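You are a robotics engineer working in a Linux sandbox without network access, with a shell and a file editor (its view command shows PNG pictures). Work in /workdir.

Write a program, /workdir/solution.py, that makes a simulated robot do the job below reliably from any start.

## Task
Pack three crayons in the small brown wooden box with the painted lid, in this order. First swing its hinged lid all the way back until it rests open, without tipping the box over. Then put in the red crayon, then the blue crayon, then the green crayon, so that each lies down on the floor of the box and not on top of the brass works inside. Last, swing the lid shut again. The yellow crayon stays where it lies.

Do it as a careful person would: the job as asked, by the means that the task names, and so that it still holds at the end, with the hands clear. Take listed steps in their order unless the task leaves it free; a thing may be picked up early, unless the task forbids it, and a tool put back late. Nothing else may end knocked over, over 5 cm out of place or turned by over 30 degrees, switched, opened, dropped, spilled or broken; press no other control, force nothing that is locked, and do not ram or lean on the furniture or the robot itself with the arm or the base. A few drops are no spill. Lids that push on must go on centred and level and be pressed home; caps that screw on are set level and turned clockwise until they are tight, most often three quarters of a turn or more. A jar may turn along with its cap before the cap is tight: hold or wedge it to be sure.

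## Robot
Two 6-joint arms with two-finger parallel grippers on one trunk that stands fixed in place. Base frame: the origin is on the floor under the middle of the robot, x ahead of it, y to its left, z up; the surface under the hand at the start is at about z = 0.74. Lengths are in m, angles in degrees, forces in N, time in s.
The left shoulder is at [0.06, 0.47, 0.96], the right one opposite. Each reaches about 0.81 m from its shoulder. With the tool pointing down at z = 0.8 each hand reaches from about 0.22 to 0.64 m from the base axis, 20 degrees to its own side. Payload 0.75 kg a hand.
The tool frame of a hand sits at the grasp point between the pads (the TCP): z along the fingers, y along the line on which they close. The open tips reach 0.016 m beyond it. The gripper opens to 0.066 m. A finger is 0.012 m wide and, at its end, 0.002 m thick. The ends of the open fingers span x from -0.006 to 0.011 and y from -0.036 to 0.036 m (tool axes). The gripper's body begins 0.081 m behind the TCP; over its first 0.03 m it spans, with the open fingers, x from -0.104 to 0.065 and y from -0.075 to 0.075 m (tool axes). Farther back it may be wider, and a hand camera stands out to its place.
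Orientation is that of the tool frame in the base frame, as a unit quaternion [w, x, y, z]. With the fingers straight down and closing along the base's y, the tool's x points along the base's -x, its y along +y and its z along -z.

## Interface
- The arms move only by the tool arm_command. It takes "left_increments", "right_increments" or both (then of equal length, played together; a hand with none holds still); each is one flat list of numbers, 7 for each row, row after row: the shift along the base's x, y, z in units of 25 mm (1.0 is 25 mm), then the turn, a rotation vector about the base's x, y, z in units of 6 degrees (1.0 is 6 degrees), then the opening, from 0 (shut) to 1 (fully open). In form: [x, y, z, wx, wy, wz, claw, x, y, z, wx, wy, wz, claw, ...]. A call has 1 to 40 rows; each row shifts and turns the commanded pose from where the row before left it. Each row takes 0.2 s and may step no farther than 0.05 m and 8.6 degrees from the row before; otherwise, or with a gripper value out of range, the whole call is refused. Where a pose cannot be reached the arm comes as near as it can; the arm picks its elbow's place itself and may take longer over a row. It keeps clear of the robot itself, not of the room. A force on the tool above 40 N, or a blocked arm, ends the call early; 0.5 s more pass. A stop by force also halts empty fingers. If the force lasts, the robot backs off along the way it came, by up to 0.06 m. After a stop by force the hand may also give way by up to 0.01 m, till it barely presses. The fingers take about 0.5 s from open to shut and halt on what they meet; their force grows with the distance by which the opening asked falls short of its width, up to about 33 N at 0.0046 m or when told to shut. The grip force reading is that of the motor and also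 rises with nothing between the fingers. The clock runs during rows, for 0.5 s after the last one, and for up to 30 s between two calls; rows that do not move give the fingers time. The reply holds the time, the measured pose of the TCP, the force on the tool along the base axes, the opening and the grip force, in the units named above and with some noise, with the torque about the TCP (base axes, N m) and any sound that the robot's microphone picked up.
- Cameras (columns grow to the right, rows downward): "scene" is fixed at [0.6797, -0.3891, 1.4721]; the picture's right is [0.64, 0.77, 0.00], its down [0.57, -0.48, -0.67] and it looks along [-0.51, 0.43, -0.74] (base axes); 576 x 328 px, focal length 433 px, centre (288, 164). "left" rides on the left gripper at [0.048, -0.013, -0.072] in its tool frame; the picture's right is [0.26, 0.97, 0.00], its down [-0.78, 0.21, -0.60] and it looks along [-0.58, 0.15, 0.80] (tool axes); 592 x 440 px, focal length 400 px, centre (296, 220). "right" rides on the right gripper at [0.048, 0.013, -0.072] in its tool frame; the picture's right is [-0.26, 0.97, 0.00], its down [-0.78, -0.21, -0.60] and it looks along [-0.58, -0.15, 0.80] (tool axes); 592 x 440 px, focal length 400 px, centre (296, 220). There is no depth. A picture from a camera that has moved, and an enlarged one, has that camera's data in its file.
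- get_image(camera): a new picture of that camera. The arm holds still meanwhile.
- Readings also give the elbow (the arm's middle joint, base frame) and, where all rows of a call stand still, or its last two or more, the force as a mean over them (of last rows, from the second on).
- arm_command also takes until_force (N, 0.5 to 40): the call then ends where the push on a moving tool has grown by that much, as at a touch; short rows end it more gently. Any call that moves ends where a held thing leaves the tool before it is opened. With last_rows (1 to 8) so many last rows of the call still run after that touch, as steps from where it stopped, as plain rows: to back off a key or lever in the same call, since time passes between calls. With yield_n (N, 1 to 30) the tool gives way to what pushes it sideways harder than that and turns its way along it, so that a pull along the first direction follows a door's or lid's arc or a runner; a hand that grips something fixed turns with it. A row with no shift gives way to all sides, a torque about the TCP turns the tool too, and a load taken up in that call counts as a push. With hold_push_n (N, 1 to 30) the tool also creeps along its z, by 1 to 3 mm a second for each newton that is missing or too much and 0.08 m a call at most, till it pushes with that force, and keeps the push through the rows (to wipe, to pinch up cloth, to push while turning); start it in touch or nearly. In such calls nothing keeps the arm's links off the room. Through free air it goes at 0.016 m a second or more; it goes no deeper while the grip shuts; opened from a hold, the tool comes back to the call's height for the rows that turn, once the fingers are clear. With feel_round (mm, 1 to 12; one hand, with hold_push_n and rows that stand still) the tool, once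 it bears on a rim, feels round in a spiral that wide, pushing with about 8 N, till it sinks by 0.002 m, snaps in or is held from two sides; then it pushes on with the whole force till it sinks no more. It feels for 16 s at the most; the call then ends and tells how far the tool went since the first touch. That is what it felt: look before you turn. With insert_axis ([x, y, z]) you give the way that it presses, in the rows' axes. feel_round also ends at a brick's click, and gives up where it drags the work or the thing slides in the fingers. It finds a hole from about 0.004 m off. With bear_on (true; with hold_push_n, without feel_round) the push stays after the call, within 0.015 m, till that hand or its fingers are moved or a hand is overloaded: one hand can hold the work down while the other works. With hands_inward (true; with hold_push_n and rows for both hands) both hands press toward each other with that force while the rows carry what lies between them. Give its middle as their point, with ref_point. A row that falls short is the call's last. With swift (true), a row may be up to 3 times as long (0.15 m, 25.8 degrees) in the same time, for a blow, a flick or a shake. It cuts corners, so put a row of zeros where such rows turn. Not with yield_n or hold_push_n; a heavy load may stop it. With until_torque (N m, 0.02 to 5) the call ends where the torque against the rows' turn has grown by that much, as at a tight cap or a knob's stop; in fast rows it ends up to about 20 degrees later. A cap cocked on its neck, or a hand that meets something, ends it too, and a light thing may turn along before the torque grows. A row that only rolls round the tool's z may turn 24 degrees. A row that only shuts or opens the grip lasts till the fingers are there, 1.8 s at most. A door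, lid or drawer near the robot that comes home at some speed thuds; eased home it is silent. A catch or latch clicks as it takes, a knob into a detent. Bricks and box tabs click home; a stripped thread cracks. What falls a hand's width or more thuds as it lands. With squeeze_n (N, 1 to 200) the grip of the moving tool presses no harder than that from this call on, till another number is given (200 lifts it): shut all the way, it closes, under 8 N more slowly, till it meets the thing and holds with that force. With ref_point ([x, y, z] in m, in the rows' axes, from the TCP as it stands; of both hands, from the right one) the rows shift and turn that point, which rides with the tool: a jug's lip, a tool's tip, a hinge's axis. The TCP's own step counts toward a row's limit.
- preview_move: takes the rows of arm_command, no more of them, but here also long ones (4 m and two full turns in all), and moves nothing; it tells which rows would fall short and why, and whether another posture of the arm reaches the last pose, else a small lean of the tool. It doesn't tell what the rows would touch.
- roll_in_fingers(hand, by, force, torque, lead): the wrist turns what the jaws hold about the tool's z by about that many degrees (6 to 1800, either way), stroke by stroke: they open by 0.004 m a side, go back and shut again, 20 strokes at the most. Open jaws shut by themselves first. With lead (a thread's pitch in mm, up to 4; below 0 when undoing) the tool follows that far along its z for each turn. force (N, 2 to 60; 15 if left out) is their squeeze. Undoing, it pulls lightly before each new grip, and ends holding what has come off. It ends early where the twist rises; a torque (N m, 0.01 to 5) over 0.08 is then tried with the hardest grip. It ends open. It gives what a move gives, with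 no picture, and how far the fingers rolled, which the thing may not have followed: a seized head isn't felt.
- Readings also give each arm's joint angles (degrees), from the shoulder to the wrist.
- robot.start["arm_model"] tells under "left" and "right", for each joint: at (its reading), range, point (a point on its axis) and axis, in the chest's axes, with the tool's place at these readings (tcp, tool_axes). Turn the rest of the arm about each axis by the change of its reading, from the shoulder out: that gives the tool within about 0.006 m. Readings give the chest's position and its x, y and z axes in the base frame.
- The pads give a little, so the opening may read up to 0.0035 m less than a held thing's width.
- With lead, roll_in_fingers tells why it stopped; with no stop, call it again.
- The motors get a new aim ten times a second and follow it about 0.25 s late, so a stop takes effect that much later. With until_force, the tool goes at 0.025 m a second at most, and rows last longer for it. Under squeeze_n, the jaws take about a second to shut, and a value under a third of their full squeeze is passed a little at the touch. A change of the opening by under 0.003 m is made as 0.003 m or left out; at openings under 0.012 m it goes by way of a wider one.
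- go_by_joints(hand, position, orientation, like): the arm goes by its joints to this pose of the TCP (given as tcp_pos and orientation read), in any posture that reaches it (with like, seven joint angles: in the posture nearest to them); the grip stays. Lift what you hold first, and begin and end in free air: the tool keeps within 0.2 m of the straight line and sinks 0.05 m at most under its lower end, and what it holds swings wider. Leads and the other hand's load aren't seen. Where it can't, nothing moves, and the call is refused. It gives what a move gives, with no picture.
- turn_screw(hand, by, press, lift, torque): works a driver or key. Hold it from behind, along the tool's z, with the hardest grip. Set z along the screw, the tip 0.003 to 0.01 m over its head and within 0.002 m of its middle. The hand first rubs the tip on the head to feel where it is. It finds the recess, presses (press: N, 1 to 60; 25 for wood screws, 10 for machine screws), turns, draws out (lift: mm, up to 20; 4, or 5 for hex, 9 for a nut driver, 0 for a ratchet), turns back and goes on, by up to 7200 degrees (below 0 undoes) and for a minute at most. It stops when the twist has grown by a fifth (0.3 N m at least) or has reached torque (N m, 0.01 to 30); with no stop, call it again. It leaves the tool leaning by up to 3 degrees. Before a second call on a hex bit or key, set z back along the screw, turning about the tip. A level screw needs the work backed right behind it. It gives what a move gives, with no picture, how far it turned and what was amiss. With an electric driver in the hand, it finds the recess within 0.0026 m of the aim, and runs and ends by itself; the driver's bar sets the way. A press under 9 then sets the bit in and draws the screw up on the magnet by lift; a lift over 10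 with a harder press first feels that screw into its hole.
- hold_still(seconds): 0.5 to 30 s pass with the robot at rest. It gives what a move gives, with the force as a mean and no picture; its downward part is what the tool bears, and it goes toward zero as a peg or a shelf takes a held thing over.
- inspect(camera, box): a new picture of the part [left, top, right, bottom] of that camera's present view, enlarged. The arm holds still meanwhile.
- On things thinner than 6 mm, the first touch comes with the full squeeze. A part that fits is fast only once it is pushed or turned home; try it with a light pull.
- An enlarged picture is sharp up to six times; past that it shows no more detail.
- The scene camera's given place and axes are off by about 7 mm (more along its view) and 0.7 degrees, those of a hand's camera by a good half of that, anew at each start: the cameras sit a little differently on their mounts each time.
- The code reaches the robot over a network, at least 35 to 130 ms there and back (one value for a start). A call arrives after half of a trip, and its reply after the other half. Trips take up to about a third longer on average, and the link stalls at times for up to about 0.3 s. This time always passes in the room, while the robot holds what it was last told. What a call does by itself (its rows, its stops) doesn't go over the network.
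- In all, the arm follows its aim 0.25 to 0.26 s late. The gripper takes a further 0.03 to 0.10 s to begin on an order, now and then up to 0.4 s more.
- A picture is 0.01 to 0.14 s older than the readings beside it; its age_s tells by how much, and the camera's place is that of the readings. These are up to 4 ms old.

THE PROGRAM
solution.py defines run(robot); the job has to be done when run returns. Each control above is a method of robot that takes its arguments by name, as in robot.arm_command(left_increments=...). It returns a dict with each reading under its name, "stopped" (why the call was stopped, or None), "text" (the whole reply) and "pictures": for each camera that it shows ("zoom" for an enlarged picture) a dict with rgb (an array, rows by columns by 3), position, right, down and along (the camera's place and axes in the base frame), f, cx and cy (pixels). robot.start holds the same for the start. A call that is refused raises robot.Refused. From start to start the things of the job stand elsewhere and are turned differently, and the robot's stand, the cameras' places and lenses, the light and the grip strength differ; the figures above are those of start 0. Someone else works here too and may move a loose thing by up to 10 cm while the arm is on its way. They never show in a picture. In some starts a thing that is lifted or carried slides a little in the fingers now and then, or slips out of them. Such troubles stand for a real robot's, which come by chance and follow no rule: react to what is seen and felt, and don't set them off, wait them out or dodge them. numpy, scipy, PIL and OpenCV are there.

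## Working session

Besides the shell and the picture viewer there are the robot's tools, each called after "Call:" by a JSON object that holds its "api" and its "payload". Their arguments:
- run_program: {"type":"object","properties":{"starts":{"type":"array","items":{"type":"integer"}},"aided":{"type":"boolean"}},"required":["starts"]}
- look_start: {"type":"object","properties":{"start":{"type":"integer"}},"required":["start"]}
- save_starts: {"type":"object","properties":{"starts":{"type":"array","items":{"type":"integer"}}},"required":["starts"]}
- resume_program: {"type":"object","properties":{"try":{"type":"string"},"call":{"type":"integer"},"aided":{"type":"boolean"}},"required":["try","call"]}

Start 0 reads:
time: 0.0
left_tcp_pos: [0.3266, 0.1378, 1.037]
left_orientation: [-0.003, 0.001, 1.0, 0.005]
left_contact_force: [0.2, 0.8, -1.1]
left_moment: [0.04, 0.01, -0.03]
left_grip_width: 0.066
left_gripper_force: 0.1
left_joint angles: [51.3, 13.6, 0.0, 76.6, 0.0, 90.6, 51.1]
left_elbow: [0.1402, 0.37, 1.238]
right_tcp_pos: [0.3437, -0.0824, 1.0363]
right_orientation: [-0.005, -0.001, 1.0, -0.005]
right_contact_force: [0.2, 1.9, -0.1]
right_moment: [0.0, 0.01, 0.01]
right_grip_width: 0.066
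right_gripper_force: 0.0
right_joint angles: [53.7, 26.0, 0.0, 57.8, 0.2, 97.0, 53.6]
right_elbow: [0.1689, -0.3211, 1.2039]
chest position: [-0.0002, -0.0002, 0.9599]
chest axes: [[1.0, 0.0, 0.0], [0.0, 1.0, 0.0], [0.0, 0.0, 1.0]]
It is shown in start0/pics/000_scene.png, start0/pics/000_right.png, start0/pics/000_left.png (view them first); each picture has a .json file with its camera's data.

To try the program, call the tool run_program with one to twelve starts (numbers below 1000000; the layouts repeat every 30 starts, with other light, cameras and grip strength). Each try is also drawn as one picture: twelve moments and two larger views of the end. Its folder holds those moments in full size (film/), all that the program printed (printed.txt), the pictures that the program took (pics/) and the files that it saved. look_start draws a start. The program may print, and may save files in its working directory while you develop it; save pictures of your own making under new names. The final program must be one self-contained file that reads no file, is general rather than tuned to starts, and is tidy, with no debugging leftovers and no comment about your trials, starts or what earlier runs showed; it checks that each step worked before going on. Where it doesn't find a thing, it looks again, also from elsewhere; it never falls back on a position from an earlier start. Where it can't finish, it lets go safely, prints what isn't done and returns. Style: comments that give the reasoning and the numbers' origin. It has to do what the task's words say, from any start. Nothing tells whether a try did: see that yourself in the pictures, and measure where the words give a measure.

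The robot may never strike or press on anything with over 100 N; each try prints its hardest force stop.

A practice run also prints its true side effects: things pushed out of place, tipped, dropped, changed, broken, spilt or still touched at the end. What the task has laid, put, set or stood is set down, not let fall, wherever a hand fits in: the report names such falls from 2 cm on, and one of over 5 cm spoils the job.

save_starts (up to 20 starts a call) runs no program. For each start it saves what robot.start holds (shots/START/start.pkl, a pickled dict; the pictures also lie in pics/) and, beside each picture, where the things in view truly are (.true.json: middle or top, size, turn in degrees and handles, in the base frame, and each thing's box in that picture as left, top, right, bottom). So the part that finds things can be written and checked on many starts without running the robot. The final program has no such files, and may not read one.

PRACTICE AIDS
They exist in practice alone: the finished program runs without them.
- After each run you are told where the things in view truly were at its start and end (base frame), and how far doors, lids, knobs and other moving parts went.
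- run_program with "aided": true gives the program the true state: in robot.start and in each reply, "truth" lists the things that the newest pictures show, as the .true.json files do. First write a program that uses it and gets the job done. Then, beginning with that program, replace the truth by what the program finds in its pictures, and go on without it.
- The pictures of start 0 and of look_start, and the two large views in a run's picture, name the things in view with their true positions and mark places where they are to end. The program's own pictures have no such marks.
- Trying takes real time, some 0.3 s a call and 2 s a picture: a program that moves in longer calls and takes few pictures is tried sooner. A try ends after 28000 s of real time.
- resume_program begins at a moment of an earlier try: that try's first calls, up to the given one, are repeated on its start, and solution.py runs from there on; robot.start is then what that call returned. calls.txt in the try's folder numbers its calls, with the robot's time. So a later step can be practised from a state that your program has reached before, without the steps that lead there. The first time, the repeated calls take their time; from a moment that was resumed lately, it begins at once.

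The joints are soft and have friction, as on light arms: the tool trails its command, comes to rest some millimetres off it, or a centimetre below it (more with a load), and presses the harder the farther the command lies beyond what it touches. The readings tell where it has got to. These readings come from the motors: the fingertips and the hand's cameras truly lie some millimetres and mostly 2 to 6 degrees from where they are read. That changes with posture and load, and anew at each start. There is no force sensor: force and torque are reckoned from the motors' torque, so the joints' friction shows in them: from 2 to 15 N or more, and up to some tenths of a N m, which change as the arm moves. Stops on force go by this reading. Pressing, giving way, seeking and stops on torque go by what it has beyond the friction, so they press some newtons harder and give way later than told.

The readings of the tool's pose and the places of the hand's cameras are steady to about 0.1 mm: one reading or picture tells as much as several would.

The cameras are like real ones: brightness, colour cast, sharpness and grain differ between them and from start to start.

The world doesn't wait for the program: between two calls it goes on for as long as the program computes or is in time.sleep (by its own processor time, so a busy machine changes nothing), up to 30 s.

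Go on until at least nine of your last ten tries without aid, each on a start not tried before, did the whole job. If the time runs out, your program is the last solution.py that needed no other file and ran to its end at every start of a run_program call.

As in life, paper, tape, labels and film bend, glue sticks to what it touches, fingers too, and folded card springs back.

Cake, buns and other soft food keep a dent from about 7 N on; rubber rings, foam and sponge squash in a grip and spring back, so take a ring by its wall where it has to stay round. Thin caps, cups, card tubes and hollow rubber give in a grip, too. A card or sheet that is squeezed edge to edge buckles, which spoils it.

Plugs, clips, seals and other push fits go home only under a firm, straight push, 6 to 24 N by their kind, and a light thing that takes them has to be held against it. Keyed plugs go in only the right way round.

```bash
cd /workdir; ls -laR . | head -50; cat start0/pics/*.json; nproc; python3 -V
```

```text
.:
total 16
drwxr-xr-x  4 agent agent 4096 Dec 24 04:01 .
drwxr-xr-x 22 root  root  4096 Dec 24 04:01 ..
drwxr-xr-x  2 agent agent 4096 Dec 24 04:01 pics
drwxr-xr-x  3 agent agent 4096 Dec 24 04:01 start0

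./pics:
total 8
drwxr-xr-x 2 agent agent 4096 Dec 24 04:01 .
drwxr-xr-x 4 agent agent 4096 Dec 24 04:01 ..

./start0:
total 12
drwxr-xr-x 3 agent agent 4096 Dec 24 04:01 .
drwxr-xr-x 4 agent agent 4096 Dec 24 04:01 ..
drwxr-xr-x 2 agent agent 4096 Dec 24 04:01 pics

./start0/pics:
total 928
drwxr-xr-x 2 agent agent   4096 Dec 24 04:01 .
drwxr-xr-x 3 agent agent   4096 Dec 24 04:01 ..
-rw-r--r-- 1 agent agent    197 Jan  1  1970 000_left.json
-rw-r--r-- 1 agent agent 345063 Jan  1  1970 000_left.png
-rw-r--r-- 1 agent agent    201 Jan  1  1970 000_right.json
-rw-r--r-- 1 agent agent 302686 Jan  1  1970 000_right.png
-rw-r--r-- 1 agent agent    197 Jan  1  1970 000_scene.json
-rw-r--r-- 1 agent agent 277611 Jan  1  1970 000_scene.png
{"position": [0.2789, 0.1246, 1.1097], "right": [-0.2532, 0.9674, 0.0106], "down": [0.7805, 0.1978, 0.5931], "along": [0.5716, 0.1584, -0.805], "f": 400.4, "cx": 296.0, "cy": 220.0, "age_s": 0.086}{"position": [0.2963, -0.0698, 1.1089], "right": [0.2556, 0.9667, -0.0129], "down": [0.7819, -0.1988, 0.5909], "along": [0.5686, -0.1611, -0.8067], "f": 400.4, "cx": 296.0, "cy": 220.0, "age_s": 0.078}{"position": [0.6797, -0.3891, 1.4721], "right": [0.6406, 0.7679, 0.0], "down": [0.5707, -0.4761, -0.669], "along": [-0.5137, 0.4286, -0.7433], "f": 433.4, "cx": 288.0, "cy": 164.0, "age_s": 0.094}2
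Python 3.13.15
```

View /workdir/start0/pics/000_scene.png

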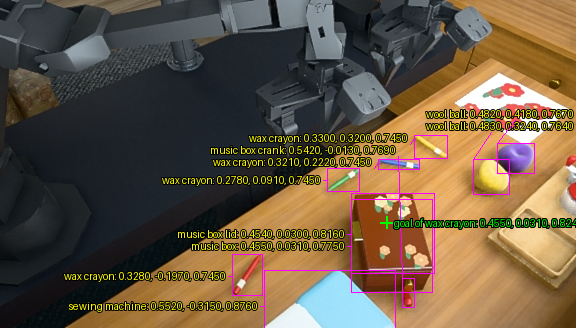

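View /workdir/start0/pics/000_right.png

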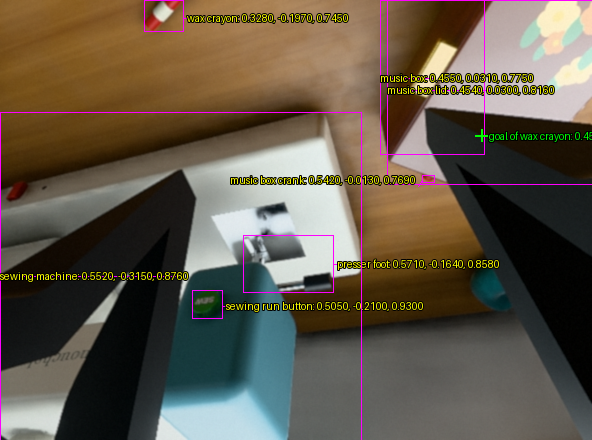

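View /workdir/start0/pics/000_left.png

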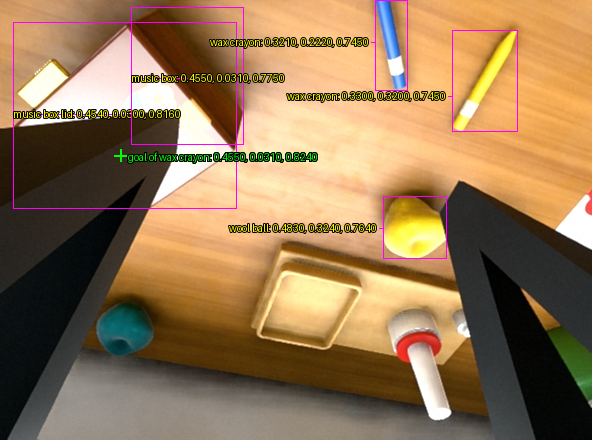

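Call:
{"api": "save_starts", "payload": {"starts": [0,1,2,3,4,5,6,7,8,9,10,11,12,13,14,15,16,17,18,19]}}

```text
shots/0: start.pkl, pics/000_scene.true.json, pics/000_right.true.json, pics/000_left.true.json
shots/1: start.pkl, pics/000_scene.true.json, pics/000_right.true.json, pics/000_left.true.json
shots/2: start.pkl, pics/000_scene.true.json, pics/000_right.true.json, pics/000_left.true.json
shots/3: start.pkl, pics/000_scene.true.json, pics/000_right.true.json, pics/000_left.true.json
shots/4: start.pkl, pics/000_scene.true.json, pics/000_right.true.json, pics/000_left.true.json
shots/5: start.pkl, pics/000_scene.true.json, pics/000_right.true.json, pics/000_left.true.json
shots/6: start.pkl, pics/000_scene.true.json, pics/000_right.true.json, pics/000_left.true.json
shots/7: start.pkl, pics/000_scene.true.json, pics/000_right.true.json, pics/000_left.true.json
shots/8: start.pkl, pics/000_scene.true.json, pics/000_right.true.json, pics/000_left.true.json
shots/9: start.pkl, pics/000_scene.true.json, pics/000_right.true.json, pics/000_left.true.json
shots/10: start.pkl, pics/000_scene.true.json, pics/000_right.true.json, pics/000_left.true.json
shots/11: start.pkl, pics/000_scene.true.json, pics/000_right.true.json, pics/000_left.true.json
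shots/12: start.pkl, pics/000_scene.true.json, pics/000_right.true.json, pics/000_left.true.json
shots/13: start.pkl, pics/000_scene.true.json, pics/000_right.true.json, pics/000_left.true.json
shots/14: start.pkl, pics/000_scene.true.json, pics/000_right.true.json, pics/000_left.true.json
shots/15: start.pkl, pics/000_scene.true.json, pics/000_right.true.json, pics/000_left.true.json
shots/16: start.pkl, pics/000_scene.true.json, pics/000_right.true.json, pics/000_left.true.json
shots/17: start.pkl, pics/000_scene.true.json, pics/000_right.true.json, pics/000_left.true.json
shots/18: start.pkl, pics/000_scene.true.json, pics/000_right.true.json, pics/000_left.true.json
shots/19: start.pkl, pics/000_scene.true.json, pics/000_right.true.json, pics/000_left.true.json
```

Call:
{"api": "look_start", "payload": {"start": 1}}

```text
time: 0.0
left_tcp_pos: [0.2675, 0.1132, 1.0919]
left_orientation: [-0.004, 0.0, 1.0, 0.006]
left_contact_force: [-0.3, 0.3, -0.1]
left_moment: [-0.03, -0.04, 0.03]
left_grip_width: 0.0659
left_gripper_force: 0.1
left_joint angles: [59.8, 11.8, 0.0, 68.5, 0.0, 100.4, 59.8]
left_elbow: [0.12, 0.366, 1.2411]
right_tcp_pos: [0.3198, -0.1525, 1.0377]
right_orientation: [-0.003, -0.001, 1.0, -0.003]
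right_contact_force: [0.1, 0.3, 0.0]
right_moment: [-0.01, 0.0, 0.02]
right_grip_width: 0.0659
right_gripper_force: 0.0
right_joint angles: [50.7, 10.3, 0.0, 81.1, 0.1, 89.2, 50.5]
right_elbow: [0.131, -0.3829, 1.245]
chest position: [-0.0, -0.0, 0.96]
chest axes: [[1.0, 0.0, 0.0], [0.0, 1.0, 0.0], [0.0, 0.0, 1.0]]
pictures: runs/002_start1/pics/000_scene.png, runs/002_start1/pics/000_right.png, runs/002_start1/pics/000_left.png
```

Call:
{"api": "save_starts", "payload": {"starts": [20,21,22,23,24,25,26,27,28,29]}}

```text
shots/20: start.pkl, pics/000_scene.true.json, pics/000_right.true.json, pics/000_left.true.json
shots/21: start.pkl, pics/000_scene.true.json, pics/000_right.true.json, pics/000_left.true.json
shots/22: start.pkl, pics/000_scene.true.json, pics/000_right.true.json, pics/000_left.true.json
shots/23: start.pkl, pics/000_scene.true.json, pics/000_right.true.json, pics/000_left.true.json
shots/24: start.pkl, pics/000_scene.true.json, pics/000_right.true.json, pics/000_left.true.json
shots/25: start.pkl, pics/000_scene.true.json, pics/000_right.true.json, pics/000_left.true.json
shots/26: start.pkl, pics/000_scene.true.json, pics/000_right.true.json, pics/000_left.true.json
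shots/27: start.pkl, pics/000_scene.true.json, pics/000_right.true.json, pics/000_left.true.json
shots/28: start.pkl, pics/000_scene.true.json, pics/000_right.true.json, pics/000_left.true.json
shots/29: start.pkl, pics/000_scene.true.json, pics/000_right.true.json, pics/000_left.true.json
```

```bash
cd /workdir; cat shots/0/pics/000_scene.true.json; echo; cat shots/0/pics/000_right.true.json; python3 -c "
import pickle
d=pickle.load(open('shots/0/start.pkl','rb'))
for k,v in d.items():
    if k!='pictures': print(k,repr(v))
for k,v in d['pictures'].items(): print(k,{a:b for a,b in v.items() if a!='rgb'})
"; pip list 2>/dev/null
```

```text
{"time_s": 0.0, "things": [{"name": "music box lid", "centre": [0.454, 0.03, 0.816], "handles": [[0.416, -0.02, 0.816]], "moves": "turns", "axis": [-0.8, 0.6, 0.0], "pivot": [0.489, 0.076, 0.811], "now": -0.0, "shut_open": [0.0, 100.0], "box": [351, 193, 434, 273]}, {"name": "wax crayon", "centre": [0.328, -0.197, 0.745], "size": [0.01, 0.09, 0.011], "yaw": 22.0, "tilt": 0, "foot_top_z": [0.74, 0.751], "box": [232, 254, 262, 295]}, {"name": "music box", "centre": [0.455, 0.031, 0.775], "size": [0.16, 0.11, 0.07], "yaw": -37.0, "tilt": 0, "foot_top_z": [0.74, 0.81], "box": [351, 199, 432, 292]}, {"name": "wax crayon", "centre": [0.321, 0.222, 0.745], "size": [0.01, 0.09, 0.011], "yaw": 128.0, "tilt": 0, "foot_top_z": [0.74, 0.751], "box": [378, 159, 419, 169]}, {"name": "wax crayon", "centre": [0.278, 0.091, 0.745], "size": [0.01, 0.09, 0.011], "yaw": -180.0, "tilt": 0, "foot_top_z": [0.74, 0.751], "box": [327, 168, 359, 191]}, {"name": "sewing run button", "centre": [0.505, -0.21, 0.93], "handles": [[0.501, -0.21, 0.93]], "moves": "slides", "axis": [1.0, 0.0, 0.0], "now": -0.0, "shut_open": [0.0, 0.003]}, {"name": "presser foot", "centre":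 [0.571, -0.164, 0.858], "handles": [[0.572, -0.142, 0.865]], "moves": "slides", "axis": [0.0, 0.0, -1.0], "now": 0.0003, "shut_open": [0.0, 0.016]}, {"name": "music box crank", "centre": [0.542, -0.013, 0.769], "handles": [[0.55, -0.019, 0.757]], "moves": "turns", "axis": [-0.8, 0.6, 0.0], "pivot": [0.53, -0.004, 0.785], "now": -0.0, "shut_open": [0.0, 360.0], "box": [402, 278, 414, 307]}, {"name": "wax crayon", "centre": [0.33, 0.32, 0.745], "size": [0.01, 0.09, 0.011], "yaw": 90.0, "tilt": 0, "foot_top_z": [0.74, 0.751], "box": [414, 135, 447, 158]}, {"name": "wool ball", "centre": [0.483, 0.324, 0.764], "size": [0.07, 0.07, 0.055], "yaw": 91.0, "tilt": 11, "foot_top_z": [0.728, 0.8], "box": [473, 159, 509, 194]}, {"name": "sewing machine", "centre": [0.552, -0.315, 0.876], "size": [0.41, 0.185, 0.272], "yaw": -90.0, "tilt": 0, "foot_top_z": [0.74, 1.012], "box": [264, 270, 395, 328]}, {"name": "wool ball", "centre": [0.482, 0.418, 0.767], "size": [0.07, 0.07, 0.055], "yaw": 90.0, "tilt": 6, "foot_top_z": [0.734, 0.799], "box": [497, 143, 534, 173]}]}
{"time_s": 0.0, "things": [{"name": "music box lid", "centre": [0.454, 0.03, 0.816], "handles": [[0.416, -0.02, 0.816]], "moves": "turns", "axis": [-0.8, 0.6, 0.0], "pivot": [0.489, 0.076, 0.811], "now": -0.0, "shut_open": [0.0, 100.0], "box": [387, 0, 592, 184]}, {"name": "wax crayon", "centre": [0.328, -0.197, 0.745], "size": [0.01, 0.09, 0.011], "yaw": 22.0, "tilt": 0, "foot_top_z": [0.74, 0.751], "box": [144, 0, 183, 31]}, {"name": "music box", "centre": [0.455, 0.031, 0.775], "size": [0.16, 0.11, 0.07], "yaw": -37.0, "tilt": 0, "foot_top_z": [0.74, 0.81], "box": [380, 0, 484, 154]}, {"name": "wax crayon", "centre": [0.321, 0.222, 0.745], "size": [0.01, 0.09, 0.011], "yaw": 128.0, "tilt": 0, "foot_top_z": [0.74, 0.751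]}, {"name": "wax crayon", "centre": [0.278, 0.091, 0.745], "size": [0.01, 0.09, 0.011], "yaw": -180.0, "tilt": 0, "foot_top_z": [0.74, 0.751]}, {"name": "sewing run button", "centre": [0.505, -0.21, 0.93], "handles": [[0.501, -0.21, 0.93]], "moves": "slides", "axis": [1.0, 0.0, 0.0], "now": -0.0, "shut_open": [0.0, 0.003], "box": [192, 290, 222, 318]}, {"name": "presser foot", "centre": [0.571, -0.164, 0.858], "handles": [[0.572, -0.142, 0.865]], "moves": "slides", "axis": [0.0, 0.0, -1.0], "now": 0.0003, "shut_open": [0.0, 0.016], "box": [243, 235, 333, 292]}, {"name": "music box crank", "centre": [0.542, -0.013, 0.769], "handles": [[0.55, -0.019, 0.757]], "moves": "turns", "axis": [-0.8, 0.6, 0.0], "pivot": [0.53, -0.004, 0.785], "now": -0.0, "shut_open": [0.0, 360.0], "box": [422, 175, 434, 182]}, {"name": "wax crayon", "centre": [0.33, 0.32, 0.745], "size": [0.01, 0.09, 0.011], "yaw": 90.0, "tilt": 0, "foot_top_z": [0.74, 0.751]}, {"name": "wool ball", "centre": [0.483, 0.324, 0.764], "size": [0.07, 0.07, 0.055], "yaw": 91.0, "tilt": 11, "foot_top_z": [0.728, 0.8]}, {"name": "sewing machine", "centre": [0.552, -0.315, 0.876], "size": [0.41, 0.185, 0.272], "yaw": -90.0, "tilt": 0, "foot_top_z": [0.74, 1.012], "box": [0, 112, 361, 440]}, {"name": "wool ball", "centre": [0.482, 0.418, 0.767], "size": [0.07, 0.07, 0.055], "yaw": 90.0, "tilt": 6, "foot_top_z": [0.734, 0.799]}]}stopped None
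text 'time: 0.0\nleft_tcp_pos: [0.3266, 0.1378, 1.037]\nleft_orientation: [-0.003, 0.001, 1.0, 0.005]\nleft_contact_force: [0.2, 0.8, -1.1]\nleft_moment: [0.04, 0.01, -0.03]\nleft_grip_width: 0.066\nleft_gripper_force: 0.1\nleft_joint angles: [51.3, 13.6, 0.0, 76.6, 0.0, 90.6, 51.1]\nleft_elbow: [0.1402, 0.37, 1.238]\nright_tcp_pos: [0.3437, -0.0824, 1.0363]\nright_orientation: [-0.005, -0.001, 1.0, -0.005]\nright_contact_force: [0.2, 1.9, -0.1]\nright_moment: [0.0, 0.01, 0.01]\nright_grip_width: 0.066\nright_gripper_force: 0.0\nright_joint angles: [53.7, 26.0, 0.0, 57.8, 0.2, 97.0, 53.6]\nright_elbow: [0.1689, -0.3211, 1.2039]\nchest position: [-0.0002, -0.0002, 0.9599]\nchest axes: [[1.0, 0.0, 0.0], [0.0, 1.0, 0.0], [0.0, 0.0, 1.0]]'
time 0.0
left_tcp_pos [0.3266, 0.1378, 1.037]
left_orientation [-0.003, 0.001, 1.0, 0.005]
left_contact_force [0.2, 0.8, -1.1]
left_moment [0.04, 0.01, -0.03]
left_grip_width 0.066
left_gripper_force 0.1
left_joint angles [51.3, 13.6, 0.0, 76.6, 0.0, 90.6, 51.1]
left_elbow [0.1402, 0.37, 1.238]
right_tcp_pos [0.3437, -0.0824, 1.0363]
right_orientation [-0.005, -0.001, 1.0, -0.005]
right_contact_force [0.2, 1.9, -0.1]
right_moment [0.0, 0.01, 0.01]
right_grip_width 0.066
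right_gripper_force 0.0
right_joint angles [53.7, 26.0, 0.0, 57.8, 0.2, 97.0, 53.6]
right_elbow [0.1689, -0.3211, 1.2039]
chest position [-0.0002, -0.0002, 0.9599]
chest axes [[1.0, 0.0, 0.0], [0.0, 1.0, 0.0], [0.0, 0.0, 1.0]]
arm_model {'left': {'at': [51.26, 13.6, 0.0, 76.57, -0.03, 90.55, 51.14], 'range': [[-175.0, 175.0], [-104.0, 70.0], [0.0, 0.0], [2.0, 178.0], [-175.0, 175.0], [-105.0, 126.0], [-175.0, 175.0]], 'point': [[0.06, 0.47, -0.048], [0.06, 0.47, 0.0], [0.06, 0.47, 0.0], [0.1404, 0.3698, 0.2776], [0.2655, 0.2138, 0.277], [0.3281, 0.1358, 0.2767], [0.3273, 0.1369, 0.1719]], 'axis': [[0.0, 0.0, -1.0], [0.78, 0.6258, 0.0], [0.0, 0.0, 0.0], [0.78, 0.6258, 0.0], [-0.6258, 0.78, 0.003], [0.78, 0.6258, 0.0005], [0.0075, -0.0102, 0.9999]], 'slides': [False, False, False, False, False, False, False], 'tcp': [0.3267, 0.1379, 0.077], 'tool_axes': [[-1.0, 0.0014, 0.0067], [0.0014, 0.9999, 0.0102], [-0.0067, 0.0102, -0.9999]]}, 'right': {'at': [53.74, 25.99, 0.0, 57.85, 0.16, 96.97, 53.62], 'range': [[-175.0, 175.0], [-104.0, 70.0], [0.0, 0.0], [2.0, 178.0], [-175.0, 175.0], [-105.0, 126.0], [-175.0, 175.0]], 'point': [[0.06, -0.47, -0.0481], [0.06, -0.47, 0.0], [0.06, -0.47, 0.0], [0.1694, -0.3208, 0.2436], [0.287, -0.1605, 0.2651], [0.3458, -0.0803, 0.2758], [0.3447, -0.0814, 0.1711]], 'axis': [[0.0, 0.0, 1.0], [-0.8063, 0.5915, 0.0], [0.0, 0.0, 0.0], [-0.8063, 0.5915, 0.0], [0.588, 0.8017, 0.1074], [-0.8065, 0.5912, 0.0027], [-0.0105, -0.0097, -0.9999]], 'slides': [False, False, False, False, False, False, False], 'tcp': [0.3438, -0.0823, 0.0761], 'tool_axes': [[-1.0, -0.0016, 0.0097], [-0.0017, 1.0, -0.0097], [-0.0097, -0.0097, -0.9999]]}}
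scene {'position': array([ 0.6797, -0.3891,  1.4721]), 'right': array([0.6406, 0.7679, 0.    ]), 'down': array([ 0.5707, -0.4761, -0.669 ]), 'along': array([-0.5137,  0.4286, -0.7433]), 'f': 433.4, 'cx': 288.0, 'cy': 164.0, 'age_s': 0.094}
right {'position': array([ 0.2963, -0.0698,  1.1089]), 'right': array([ 0.2556,  0.9667, -0.0129]), 'down': array([ 0.7819, -0.1988,  0.5909]), 'along': array([ 0.5686, -0.1611, -0.8067]), 'f': 400.4, 'cx': 296.0, 'cy': 220.0, 'age_s': 0.078}
left {'position': array([0.2789, 0.1246, 1.1097]), 'right': array([-0.2532,  0.9674,  0.0106]), 'down': array([0.7805, 0.1978, 0.5931]), 'along': array([ 0.5716,  0.1584, -0.805 ]), 'f': 400.4, 'cx': 296.0, 'cy': 220.0, 'age_s': 0.086}
```

View /workdir/runs/002_start1/pics/000_scene.png

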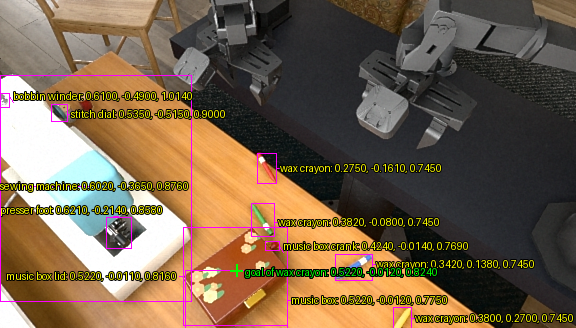

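```bash
cd /workdir; mkdir -p dev tmp; cat > dev/mont.py <<'E'
import pickle,json,numpy as np
from PIL import Image,ImageDraw
for g in range(3):
    W=Image.new('RGB',(576*3,328*4))
    for i in range(12):
        s=g*12+i
        if s>=30: break
        d=pickle.load(open(f'shots/{s}/start.pkl','rb'))
        im=Image.fromarray(d['pictures']['scene']['rgb']); ImageDraw.Draw(im).text((3,3),str(s),fill=(255,255,0))
        W.paste(im,((i%3)*576,(i//3)*328))
    W.save(f'tmp/m{g}.png')
for s in range(30):
    d=pickle.load(open(f'shots/{s}/start.pkl','rb'))
    t=json.load(open(f'shots/{s}/pics/000_scene.true.json'))['things']
    p=d['pictures']['scene']
    print(s,'cam',p['position'],p['f'],p['rgb'].shape,'L',d['left_tcp_pos'],'R',d['right_tcp_pos'],d['chest position'])
    for x in t:
        if x['name']=='music box lid': print('   lid',x['centre'],x['handles'],x['axis'],x['pivot'],x['now'],x['shut_open'])
        if x['name']=='music box': print('   box',x['centre'],x['size'],x['yaw'])
    print('   cr',[(x['centre'][:2],x['yaw'],x['size'][1]) for x in t if x['name']=='wax crayon'])
    print('   other',[(x['name'],x['centre'][:2]) for x in t if 'music' not in x['name'] and 'crayon' not in x['name'] and 'size' in x])
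E
python3 dev/mont.py
```

```text
0 cam [ 0.6797 -0.3891  1.4721] 433.4 (328, 576, 3) L [0.3266, 0.1378, 1.037] R [0.3437, -0.0824, 1.0363] [-0.0002, -0.0002, 0.9599]
   lid [0.454, 0.03, 0.816] [[0.416, -0.02, 0.816]] [-0.8, 0.6, 0.0] [0.489, 0.076, 0.811] -0.0 [0.0, 100.0]
   box [0.455, 0.031, 0.775] [0.16, 0.11, 0.07] -37.0
   cr [([0.328, -0.197], 22.0, 0.09), ([0.321, 0.222], 128.0, 0.09), ([0.278, 0.091], -180.0, 0.09), ([0.33, 0.32], 90.0, 0.09)]
   other [('wool ball', [0.483, 0.324]), ('sewing machine', [0.552, -0.315]), ('wool ball', [0.482, 0.418])]
1 cam [0.6748 0.2464 1.5739] 420.6 (328, 576, 3) L [0.2675, 0.1132, 1.0919] R [0.3198, -0.1525, 1.0377] [-0.0, -0.0, 0.96]
   lid [0.522, -0.011, 0.816] [[0.533, 0.051, 0.816]] [0.99, -0.17, 0.0] [0.513, -0.067, 0.811] -0.0 [0.0, 100.0]
   box [0.522, -0.012, 0.775] [0.16, 0.11, 0.07] 171.0
   cr [([0.275, -0.161], -21.0, 0.09), ([0.342, 0.138], -107.0, 0.09), ([0.382, -0.08], 162.0, 0.09), ([0.38, 0.27], 90.0, 0.09)]
   other [('sewing machine', [0.602, -0.365])]
2 cam [0.408  0.4948 1.4386] 450.6 (328, 576, 3) L [0.2823, 0.0678, 1.0912] R [0.2628, -0.1219, 1.086] [0.0002, -0.0, 0.9599]
   lid [0.425, -0.006, 0.816] [[0.364, -0.021, 0.816]] [-0.23, 0.97, 0.0] [0.48, 0.007, 0.811] -0.0 [0.0, 100.0]
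   box [0.426, -0.006, 0.775] [0.16, 0.11, 0.07] -77.0
   cr [([0.322, -0.229], 45.0, 0.09), ([0.299, 0.152], -78.0, 0.09), ([0.319, -0.09], 159.0, 0.09), ([0.33, 0.22], 90.0, 0.09)]
   other [('wool ball', [0.483, 0.224])]
3 cam [ 0.8526 -0.1702  1.7606] 346.8 (328, 576, 3) L [0.2952, 0.7479, 1.0492] R [0.2693, -0.1073, 1.0978] [0.0, -0.0001, 0.96]
   lid [0.644, 0.166, 0.816] [[0.638, 0.104, 0.816]] [-1.0, 0.09, 0.0] [0.649, 0.223, 0.811] -0.0 [0.0, 100.0]
   box [0.644, 0.168, 0.775] [0.16, 0.11, 0.07] -5.0
   cr [([0.522, -0.209], -145.0, 0.09), ([0.343, 0.101], 32.0, 0.09), ([0.455, -0.066], -73.0, 0.09)]
   other [('wind-up lantern', [0.269, 0.622])]
4 cam [ 0.5512 -0.5141  1.4264] 396.4 (328, 576, 3) L [0.3048, 0.1807, 1.1191] R [0.3356, -0.1127, 1.0364] [-0.0002, -0.0, 0.9599]
   lid [0.447, 0.082, 0.816] [[0.45, 0.019, 0.816]] [-1.0, -0.04, 0.0] [0.445, 0.139, 0.811] -0.0 [0.0, 100.0]
   box [0.447, 0.083, 0.775] [0.16, 0.11, 0.07] 3.0
   cr [([0.398, -0.167], 112.0, 0.09), ([0.314, 0.154], -17.0, 0.09), ([0.381, -0.013], -67.0, 0.09), ([0.38, 0.27], 90.0, 0.09)]
   other [('wool ball', [0.533, 0.274]), ('sewing machine', [0.602, -0.365])]
5 cam [0.6225 0.4485 1.4905] 408.9 (328, 576, 3) L [0.3086, 0.1748, 1.1191] R [0.3456, -0.0765, 1.0363] [-0.0, -0.0001, 0.9599]
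   lid [0.485, 0.069, 0.816] [[0.461, 0.127, 0.816]] [0.92, 0.4, 0.0] [0.508, 0.017, 0.811] -0.0 [0.0, 100.0]
   box [0.486, 0.068, 0.775] [0.16, 0.11, 0.07] -157.0
   cr [([0.359, -0.199], 155.0, 0.09), ([0.327, 0.205], -9.0, 0.09), ([0.313, 0.119], -65.0, 0.09), ([0.38, 0.27], 90.0, 0.09)]
   other [('wool ball', [0.533, 0.274]), ('sewing machine', [0.603, -0.365])]
6 cam [0.7562 0.3519 1.4741] 450.6 (328, 576, 3) L [0.3216, 0.1491, 1.0604] R [0.2753, -0.0915, 1.0977] [-0.0, 0.0001, 0.96]
   lid [0.505, -0.005, 0.816] [[0.51, -0.068, 0.816]] [-1.0, -0.08, 0.0] [0.5, 0.052, 0.811] -0.0 [0.0, 100.0]
   box [0.505, -0.004, 0.775] [0.16, 0.11, 0.07] 5.0
   cr [([0.291, -0.102], 46.0, 0.09), ([0.331, 0.094], -167.0, 0.09), ([0.414, 0.146], -43.0, 0.09), ([0.38, 0.27], 90.0, 0.09)]
   other [('wool ball', [0.533, 0.274]), ('wool ball', [0.532, 0.368])]
7 cam [0.6989 0.5129 1.3938] 450.6 (328, 576, 3) L [0.2673, 0.1132, 1.1007] R [0.265, -0.1172, 1.0971] [-0.0, -0.0002, 0.9599]
   lid [0.53, 0.019, 0.816] [[0.534, 0.082, 0.816]] [1.0, -0.06, 0.0] [0.527, -0.038, 0.811] -0.0 [0.0, 100.0]
   box [0.53, 0.018, 0.775] [0.16, 0.11, 0.07] 177.0
   cr [([0.245, -0.082], -24.0, 0.09), ([0.33, 0.116], -106.0, 0.09), ([0.247, 0.016], -79.0, 0.09), ([0.33, 0.32], 90.0, 0.09)]
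   other [('sewing machine', [0.552, -0.315]), ('wool ball', [0.483, 0.324])]
8 cam [-0.2281  0.4929  1.3293] 430.7 (328, 576, 3) L [0.3479, 0.2327, 1.0663] R [0.3466, -0.0728, 1.0365] [-0.0001, -0.0001, 0.96]
   lid [0.455, 0.063, 0.816] [[0.424, 0.009, 0.816]] [-0.86, 0.5, 0.0] [0.484, 0.112, 0.811] -0.0 [0.0, 100.0]
   box [0.456, 0.064, 0.775] [0.16, 0.11, 0.07] -30.0
   cr [([0.304, -0.067], 130.0, 0.09), ([0.28, 0.244], 71.0, 0.09), ([0.247, 0.175], 83.0, 0.09), ([0.28, 0.32], 90.0, 0.09)]
   other [('wool ball', [0.433, 0.324]), ('sewing machine', [0.502, -0.315]), ('wool ball', [0.432, 0.418]), ('wool winder', [0.58, 0.345])]
9 cam [ 0.3772 -0.7165  1.4346] 438.2 (328, 576, 3) L [0.3396, 0.1014, 1.0358] R [0.2698, -0.106, 1.0976] [0.0001, 0.0002, 0.96]
   lid [0.586, -0.017, 0.816] [[0.533, 0.016, 0.816]] [0.53, 0.85, 0.0] [0.635, -0.047, 0.811] -0.0 [0.0, 100.0]
   box [0.587, -0.018, 0.775] [0.16, 0.11, 0.07] -122.0
   cr [([0.246, -0.242], 123.0, 0.09), ([0.349, 0.162], 36.0, 0.09), ([0.297, 0.039], -33.0, 0.09), ([0.33, 0.22], 90.0, 0.09)]
   other [('wool ball', [0.483, 0.224]), ('wool ball', [0.482, 0.318]), ('wool winder', [0.63, 0.245])]
10 cam [0.5958 0.5853 1.4741] 450.6 (328, 576, 3) L [0.3214, 0.1493, 1.0373] R [0.3684, -0.1979, 1.0367] [-0.0, 0.0001, 0.96]
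   lid [0.527, -0.074, 0.816] [[0.519, -0.137, 0.816]] [-0.99, 0.12, 0.0] [0.534, -0.017, 0.811] -0.0 [0.0, 100.0]
   box [0.527, -0.073, 0.775] [0.16, 0.11, 0.07] -7.0
   cr [([0.304, -0.071], -11.0, 0.09), ([0.216, 0.229], 66.0, 0.09), ([0.247, 0.086], -21.0, 0.09), ([0.28, 0.27], 90.0, 0.09)]
   other [('sewing machine', [0.502, -0.365]), ('wool ball', [0.433, 0.274]), ('wool ball', [0.432, 0.368])]
11 cam [0.7783 0.1412 1.539 ] 387.2 (328, 576, 3) L [0.316, 0.1607, 1.0838] R [0.3498, -0.0565, 1.0357] [-0.0, 0.0, 0.9601]
   lid [0.493, 0.111, 0.816] [[0.467, 0.054, 0.816]] [-0.91, 0.42, 0.0] [0.518, 0.163, 0.811] -0.0 [0.0, 100.0]
   box [0.494, 0.112, 0.775] [0.16, 0.11, 0.07] -25.0
   cr [([0.341, -0.172], 160.0, 0.09), ([0.288, 0.188], 8.0, 0.09), ([0.3, -0.005], -91.0, 0.09), ([0.38, 0.27], 90.0, 0.09)]
   other [('wool ball', [0.533, 0.274]), ('wool ball', [0.531, 0.368]), ('sewing machine', [0.603, -0.365])]
12 cam [0.2465 0.7944 1.4101] 402.3 (328, 576, 3) L [0.343, 0.2403, 1.0811] R [0.3484, -0.0635, 1.0351] [-0.0001, -0.0, 0.9599]
   lid [0.547, 0.028, 0.816] [[0.604, 0.055, 0.816]] [0.43, -0.9, 0.0] [0.495, 0.003, 0.811] -0.0 [0.0, 100.0]
   box [0.546, 0.027, 0.775] [0.16, 0.11, 0.07] 116.0
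   cr [([0.221, -0.127], -107.0, 0.09), ([0.253, 0.315], -94.0, 0.09), ([0.286, 0.11], 123.0, 0.09), ([0.28, 0.27], 90.0, 0.09)]
   other [('wool ball', [0.433, 0.274]), ('wool ball', [0.432, 0.368]), ('sewing machine', [0.502, -0.365]), ('wool winder', [0.58, 0.295]), ('wool ball', [0.68, -0.001])]
13 cam [ 0.735  -0.5693  1.4141] 426.1 (328, 576, 3) L [0.3381, 0.1054, 1.0363] R [0.2758, -0.2222, 1.1489] [-0.0, -0.0001, 0.9599]
   lid [0.568, -0.117, 0.816] [[0.582, -0.178, 0.816]] [-0.97, -0.23, 0.0] [0.555, -0.061, 0.811] -0.0 [0.0, 100.0]
   box [0.568, -0.116, 0.775] [0.16, 0.11, 0.07] 13.0
   cr [([0.402, -0.172], 66.0, 0.09), ([0.386, 0.138], -98.0, 0.09), ([0.319, -0.139], -164.0, 0.09), ([0.38, 0.17], 90.0, 0.09)]
   other [('wool ball', [0.533, 0.174]), ('wool ball', [0.531, 0.268]), ('wool winder', [0.68, 0.195])]
14 cam [-0.0962 -0.4069  1.503 ] 360.5 (328, 576, 3) L [0.2784, 0.0836, 1.091] R [0.3941, -0.2757, 1.0376] [-0.0001, 0.0, 0.96]
   lid [0.573, -0.067, 0.816] [[0.601, -0.123, 0.816]] [-0.89, -0.45, 0.0] [0.547, -0.016, 0.811] -0.0 [0.0, 100.0]
   box [0.572, -0.066, 0.775] [0.16, 0.11, 0.07] 27.0
   cr [([0.3, -0.278], -91.0, 0.09), ([0.261, 0.143], -138.0, 0.09), ([0.316, -0.122], -51.0, 0.09), ([0.33, 0.22], 90.0, 0.09)]
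   other [('sewing machine', [0.552, -0.415]), ('wool ball', [0.483, 0.224])]
15 cam [0.2901 0.6981 1.3445] 430.7 (328, 576, 3) L [0.3192, 0.1541, 1.0373] R [0.3399, -0.0993, 1.0363] [0.0003, -0.0001, 0.9604]
   lid [0.584, -0.001, 0.816] [[0.576, 0.062, 0.816]] [0.99, 0.12, 0.0] [0.591, -0.057, 0.811] -0.0 [0.0, 100.0]
   box [0.584, -0.002, 0.775] [0.16, 0.11, 0.07] -173.0
   cr [([0.358, -0.025], 92.0, 0.09), ([0.271, 0.145], -170.0, 0.09), ([0.368, 0.055], 167.0, 0.09), ([0.33, 0.32], 90.0, 0.09)]
   other [('sewing machine', [0.553, -0.315]), ('wool ball', [0.483, 0.324]), ('wool ball', [0.481, 0.418])]
16 cam [0.5998 0.5834 1.5154] 450.6 (328, 576, 3) L [0.3152, 0.1616, 1.0943] R [0.3331, -0.1172, 1.0367] [-0.0003, 0.0001, 0.9599]
   lid [0.572, -0.006, 0.816] [[0.564, -0.068, 0.816]] [-0.99, 0.13, 0.0] [0.579, 0.051, 0.811] -0.0 [0.0, 100.0]
   box [0.572, -0.005, 0.775] [0.16, 0.11, 0.07] -7.0
   cr [([0.316, -0.194], -86.0, 0.09), ([0.291, 0.237], 29.0, 0.09), ([0.34, -0.001], 35.0, 0.09), ([0.33, 0.32], 90.0, 0.09)]
   other [('sewing machine', [0.552, -0.315]), ('wool ball', [0.483, 0.324]), ('wool ball', [0.482, 0.418])]
17 cam [0.665  0.5668 1.4505] 450.6 (328, 576, 3) L [0.2772, 0.0856, 1.0979] R [0.3169, -0.158, 1.0607] [-0.0001, 0.0001, 0.96]
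   lid [0.585, -0.05, 0.816] [[0.624, -0.099, 0.816]] [-0.78, -0.62, 0.0] [0.549, -0.005, 0.811] -0.0 [0.0, 100.0]
   box [0.584, -0.049, 0.775] [0.16, 0.11, 0.07] 38.0
   cr [([0.276, -0.11], 11.0, 0.09), ([0.262, 0.107], -170.0, 0.09), ([0.295, -0.002], 99.0, 0.09), ([0.33, 0.27], 90.0, 0.09)]
   other [('sewing machine', [0.552, -0.365]), ('wool ball', [0.483, 0.274])]
18 cam [0.6931 0.1248 1.5267] 450.6 (328, 576, 3) L [0.3303, 0.128, 1.0362] R [0.2952, -0.1958, 1.1069] [-0.0001, 0.0, 0.96]
   lid [0.428, -0.063, 0.816] [[0.372, -0.036, 0.816]] [0.44, 0.9, 0.0] [0.479, -0.089, 0.811] -0.0 [0.0, 100.0]
   box [0.429, -0.064, 0.775] [0.16, 0.11, 0.07] -116.0
   cr [([0.288, -0.198], -145.0, 0.09), ([0.301, 0.113], -82.0, 0.09), ([0.289, 0.036], 140.0, 0.09), ([0.28, 0.17], 90.0, 0.09)]
   other [('wool ball', [0.433, 0.174]), ('wool ball', [0.432, 0.268]), ('wool winder', [0.58, 0.195]), ('sewing machine', [0.502, -0.465])]
19 cam [0.696  0.2051 1.5874] 422.9 (328, 576, 3) L [0.3351, 0.1134, 1.0369] R [0.3147, -0.1626, 1.0779] [-0.0, -0.0, 0.9601]
   lid [0.499, -0.003, 0.816] [[0.465, 0.05, 0.816]] [0.84, 0.55, 0.0] [0.531, -0.051, 0.811] -0.0 [0.0, 100.0]
   box [0.5, -0.004, 0.775] [0.16, 0.11, 0.07] -147.0
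   cr [([0.245, -0.131], 147.0, 0.09), ([0.228, 0.11], -179.0, 0.09), ([0.288, 0.063], -178.0, 0.09), ([0.33, 0.22], 90.0, 0.09)]
   other [('wool ball', [0.483, 0.224]), ('wool ball', [0.482, 0.318]), ('wool winder', [0.63, 0.245]), ('sewing machine', [0.552, -0.415])]
20 cam [ 0.7567 -0.1743  1.5204] 402.2 (328, 576, 3) L [0.3412, 0.0963, 1.0361] R [0.3078, -0.1748, 1.0681] [0.0001, 0.0002, 0.9598]
   lid [0.449, 0.0, 0.816] [[0.499, -0.038, 0.816]] [-0.61, -0.79, 0.0] [0.404, 0.035, 0.811] -0.0 [0.0, 100.0]
   box [0.448, 0.001, 0.775] [0.16, 0.11, 0.07] 52.0
   cr [([0.286, -0.232], -166.0, 0.09), ([0.288, 0.129], 35.0, 0.09), ([0.308, 0.029], 3.0, 0.09), ([0.38, 0.27], 90.0, 0.09)]
   other [('wool ball', [0.533, 0.274]), ('sewing machine', [0.602, -0.365]), ('wool ball', [0.532, 0.368])]
21 cam [0.5208 1.0323 1.5293] 450.6 (328, 576, 3) L [0.3148, 0.1622, 1.0743] R [0.2741, -0.0948, 1.071] [0.0, -0.0, 0.96]
   lid [0.532, -0.002, 0.816] [[0.567, 0.05, 0.816]] [0.83, -0.56, 0.0] [0.5, -0.049, 0.811] -0.0 [0.0, 100.0]
   box [0.531, -0.003, 0.775] [0.16, 0.11, 0.07] 146.0
   cr [([0.258, -0.102], -6.0, 0.09), ([0.324, 0.201], 6.0, 0.09), ([0.257, 0.186], 164.0, 0.09), ([0.33, 0.32], 90.0, 0.09)]
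   other [('wool ball', [0.483, 0.324]), ('sewing machine', [0.552, -0.315]), ('wool ball', [0.482, 0.418])]
22 cam [ 0.1552 -0.8082  1.6029] 450.6 (328, 576, 3) L [0.3008, 0.188, 1.0981] R [0.2862, -0.0481, 1.0824] [-0.0, 0.0, 0.9599]
   lid [0.428, 0.103, 0.816] [[0.366, 0.117, 0.816]] [0.21, 0.98, 0.0] [0.484, 0.091, 0.811] -0.0 [0.0, 100.0]
   box [0.429, 0.103, 0.775] [0.16, 0.11, 0.07] -102.0
   cr [([0.333, -0.116], -38.0, 0.09), ([0.301, 0.149], 22.0, 0.09), ([0.341, -0.033], -68.0, 0.09), ([0.33, 0.32], 90.0, 0.09)]
   other [('wool ball', [0.483, 0.324]), ('wool ball', [0.481, 0.418]), ('sewing machine', [0.553, -0.315])]
23 cam [ 0.763  -0.4662  1.4064] 410.0 (328, 576, 3) L [0.2623, 0.1248, 1.0721] R [0.3392, -0.1017, 1.0366] [0.0, 0.0001, 0.9601]
   lid [0.552, 0.008, 0.816] [[0.59, -0.042, 0.816]] [-0.79, -0.61, 0.0] [0.517, 0.053, 0.811] -0.0 [0.0, 100.0]
   box [0.551, 0.009, 0.775] [0.16, 0.11, 0.07] 38.0
   cr [([0.316, -0.111], -56.0, 0.09), ([0.42, 0.154], -48.0, 0.09), ([0.298, 0.124], 50.0, 0.09), ([0.38, 0.27], 90.0, 0.09)]
   other [('sewing machine', [0.602, -0.365]), ('wool ball', [0.533, 0.274])]
24 cam [-0.1082  0.3968  1.5238] 418.9 (328, 576, 3) L [0.3658, 0.2032, 1.037] R [0.334, -0.1166, 1.0364] [0.0002, 0.0, 0.9601]
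   lid [0.496, 0.048, 0.816] [[0.455, 0.096, 0.816]] [0.76, 0.65, 0.0] [0.533, 0.004, 0.811] -0.0 [0.0, 100.0]
   box [0.497, 0.047, 0.775] [0.16, 0.11, 0.07] -139.0
   cr [([0.302, -0.24], 53.0, 0.09), ([0.34, 0.246], 109.0, 0.09), ([0.311, 0.111], 175.0, 0.09), ([0.33, 0.32], 90.0, 0.09)]
   other [('wool ball', [0.483, 0.324]), ('sewing machine', [0.552, -0.315]), ('wool ball', [0.482, 0.418]), ('wool winder', [0.63, 0.345])]
25 cam [0.659  0.6786 1.3268] 450.6 (328, 576, 3) L [0.302, 0.1853, 1.104] R [0.2793, -0.0774, 1.0581] [0.0001, 0.0, 0.9599]
   lid [0.569, 0.063, 0.816] [[0.606, 0.113, 0.816]] [0.8, -0.6, 0.0] [0.534, 0.017, 0.811] -0.0 [0.0, 100.0]
   box [0.568, 0.062, 0.775] [0.16, 0.11, 0.07] 143.0
   cr [([0.383, -0.16], -87.0, 0.09), ([0.29, 0.229], -29.0, 0.09), ([0.365, 0.156], 5.0, 0.09), ([0.38, 0.37], 90.0, 0.09)]
   other [('sewing machine', [0.602, -0.265])]
26 cam [-0.1016  0.4229  1.5629] 380.6 (328, 576, 3) L [0.3091, 0.2817, 1.1261] R [0.2852, -0.0555, 1.0905] [0.0001, 0.0, 0.96]
   lid [0.484, 0.105, 0.816] [[0.526, 0.058, 0.816]] [-0.74, -0.67, 0.0] [0.446, 0.148, 0.811] -0.0 [0.0, 100.0]
   box [0.483, 0.106, 0.775] [0.16, 0.11, 0.07] 42.0
   cr [([0.305, -0.182], -125.0, 0.09), ([0.216, 0.323], -66.0, 0.09), ([0.221, 0.193], 132.0, 0.09), ([0.28, 0.37], 90.0, 0.09)]
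   other [('wool ball', [0.433, 0.374]), ('sewing machine', [0.502, -0.265]), ('wool ball', [0.432, 0.468])]
27 cam [ 0.7493 -0.7716  1.6373] 450.6 (328, 576, 3) L [0.3336, 0.1194, 1.0367] R [0.3214, -0.1483, 1.0616] [-0.0, 0.0001, 0.96]
   lid [0.489, -0.062, 0.816] [[0.504, -0.123, 0.816]] [-0.97, -0.23, 0.0] [0.476, -0.007, 0.811] -0.0 [0.0, 100.0]
   box [0.489, -0.061, 0.775] [0.16, 0.11, 0.07] 13.0
   cr [([0.321, -0.215], -121.0, 0.09), ([0.387, 0.189], 123.0, 0.09), ([0.316, 0.091], -23.0, 0.09), ([0.38, 0.27], 90.0, 0.09)]
   other [('wool ball', [0.533, 0.274]), ('wool ball', [0.532, 0.368]), ('sewing machine', [0.602, -0.365])]
28 cam [ 0.7266 -0.0727  1.5908] 405.9 (328, 576, 3) L [0.3346, 0.1177, 1.0356] R [0.2636, -0.1216, 1.0783] [-0.0001, 0.0, 0.9599]
   lid [0.438, 0.036, 0.816] [[0.484, 0.079, 0.816]] [0.68, -0.73, 0.0] [0.396, -0.003, 0.811] -0.0 [0.0, 100.0]
   box [0.437, 0.035, 0.775] [0.16, 0.11, 0.07] 133.0
   cr [([0.342, -0.285], 13.0, 0.09), ([0.306, 0.182], -56.0, 0.09), ([0.264, -0.011], 5.0, 0.09), ([0.33, 0.27], 90.0, 0.09)]
   other [('wool ball', [0.483, 0.274]), ('wool ball', [0.482, 0.368])]
29 cam [0.5791 0.4453 1.3458] 414.2 (328, 576, 3) L [0.2798, 0.0776, 1.0956] R [0.3569, -0.3142, 1.0609] [0.0001, 0.0001, 0.9601]
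   lid [0.368, -0.058, 0.816] [[0.307, -0.073, 0.816]] [-0.24, 0.97, 0.0] [0.423, -0.045, 0.811] -0.0 [0.0, 100.0]
   box [0.369, -0.058, 0.775] [0.16, 0.11, 0.07] -76.0
   cr [([0.295, -0.26], -106.0, 0.09), ([0.267, 0.115], 13.0, 0.09), ([0.223, -0.142], 45.0, 0.09), ([0.28, 0.22], 90.0, 0.09)]
   other [('sewing machine', [0.502, -0.415]), ('wool ball', [0.433, 0.224]), ('wool ball', [0.432, 0.318])]
```

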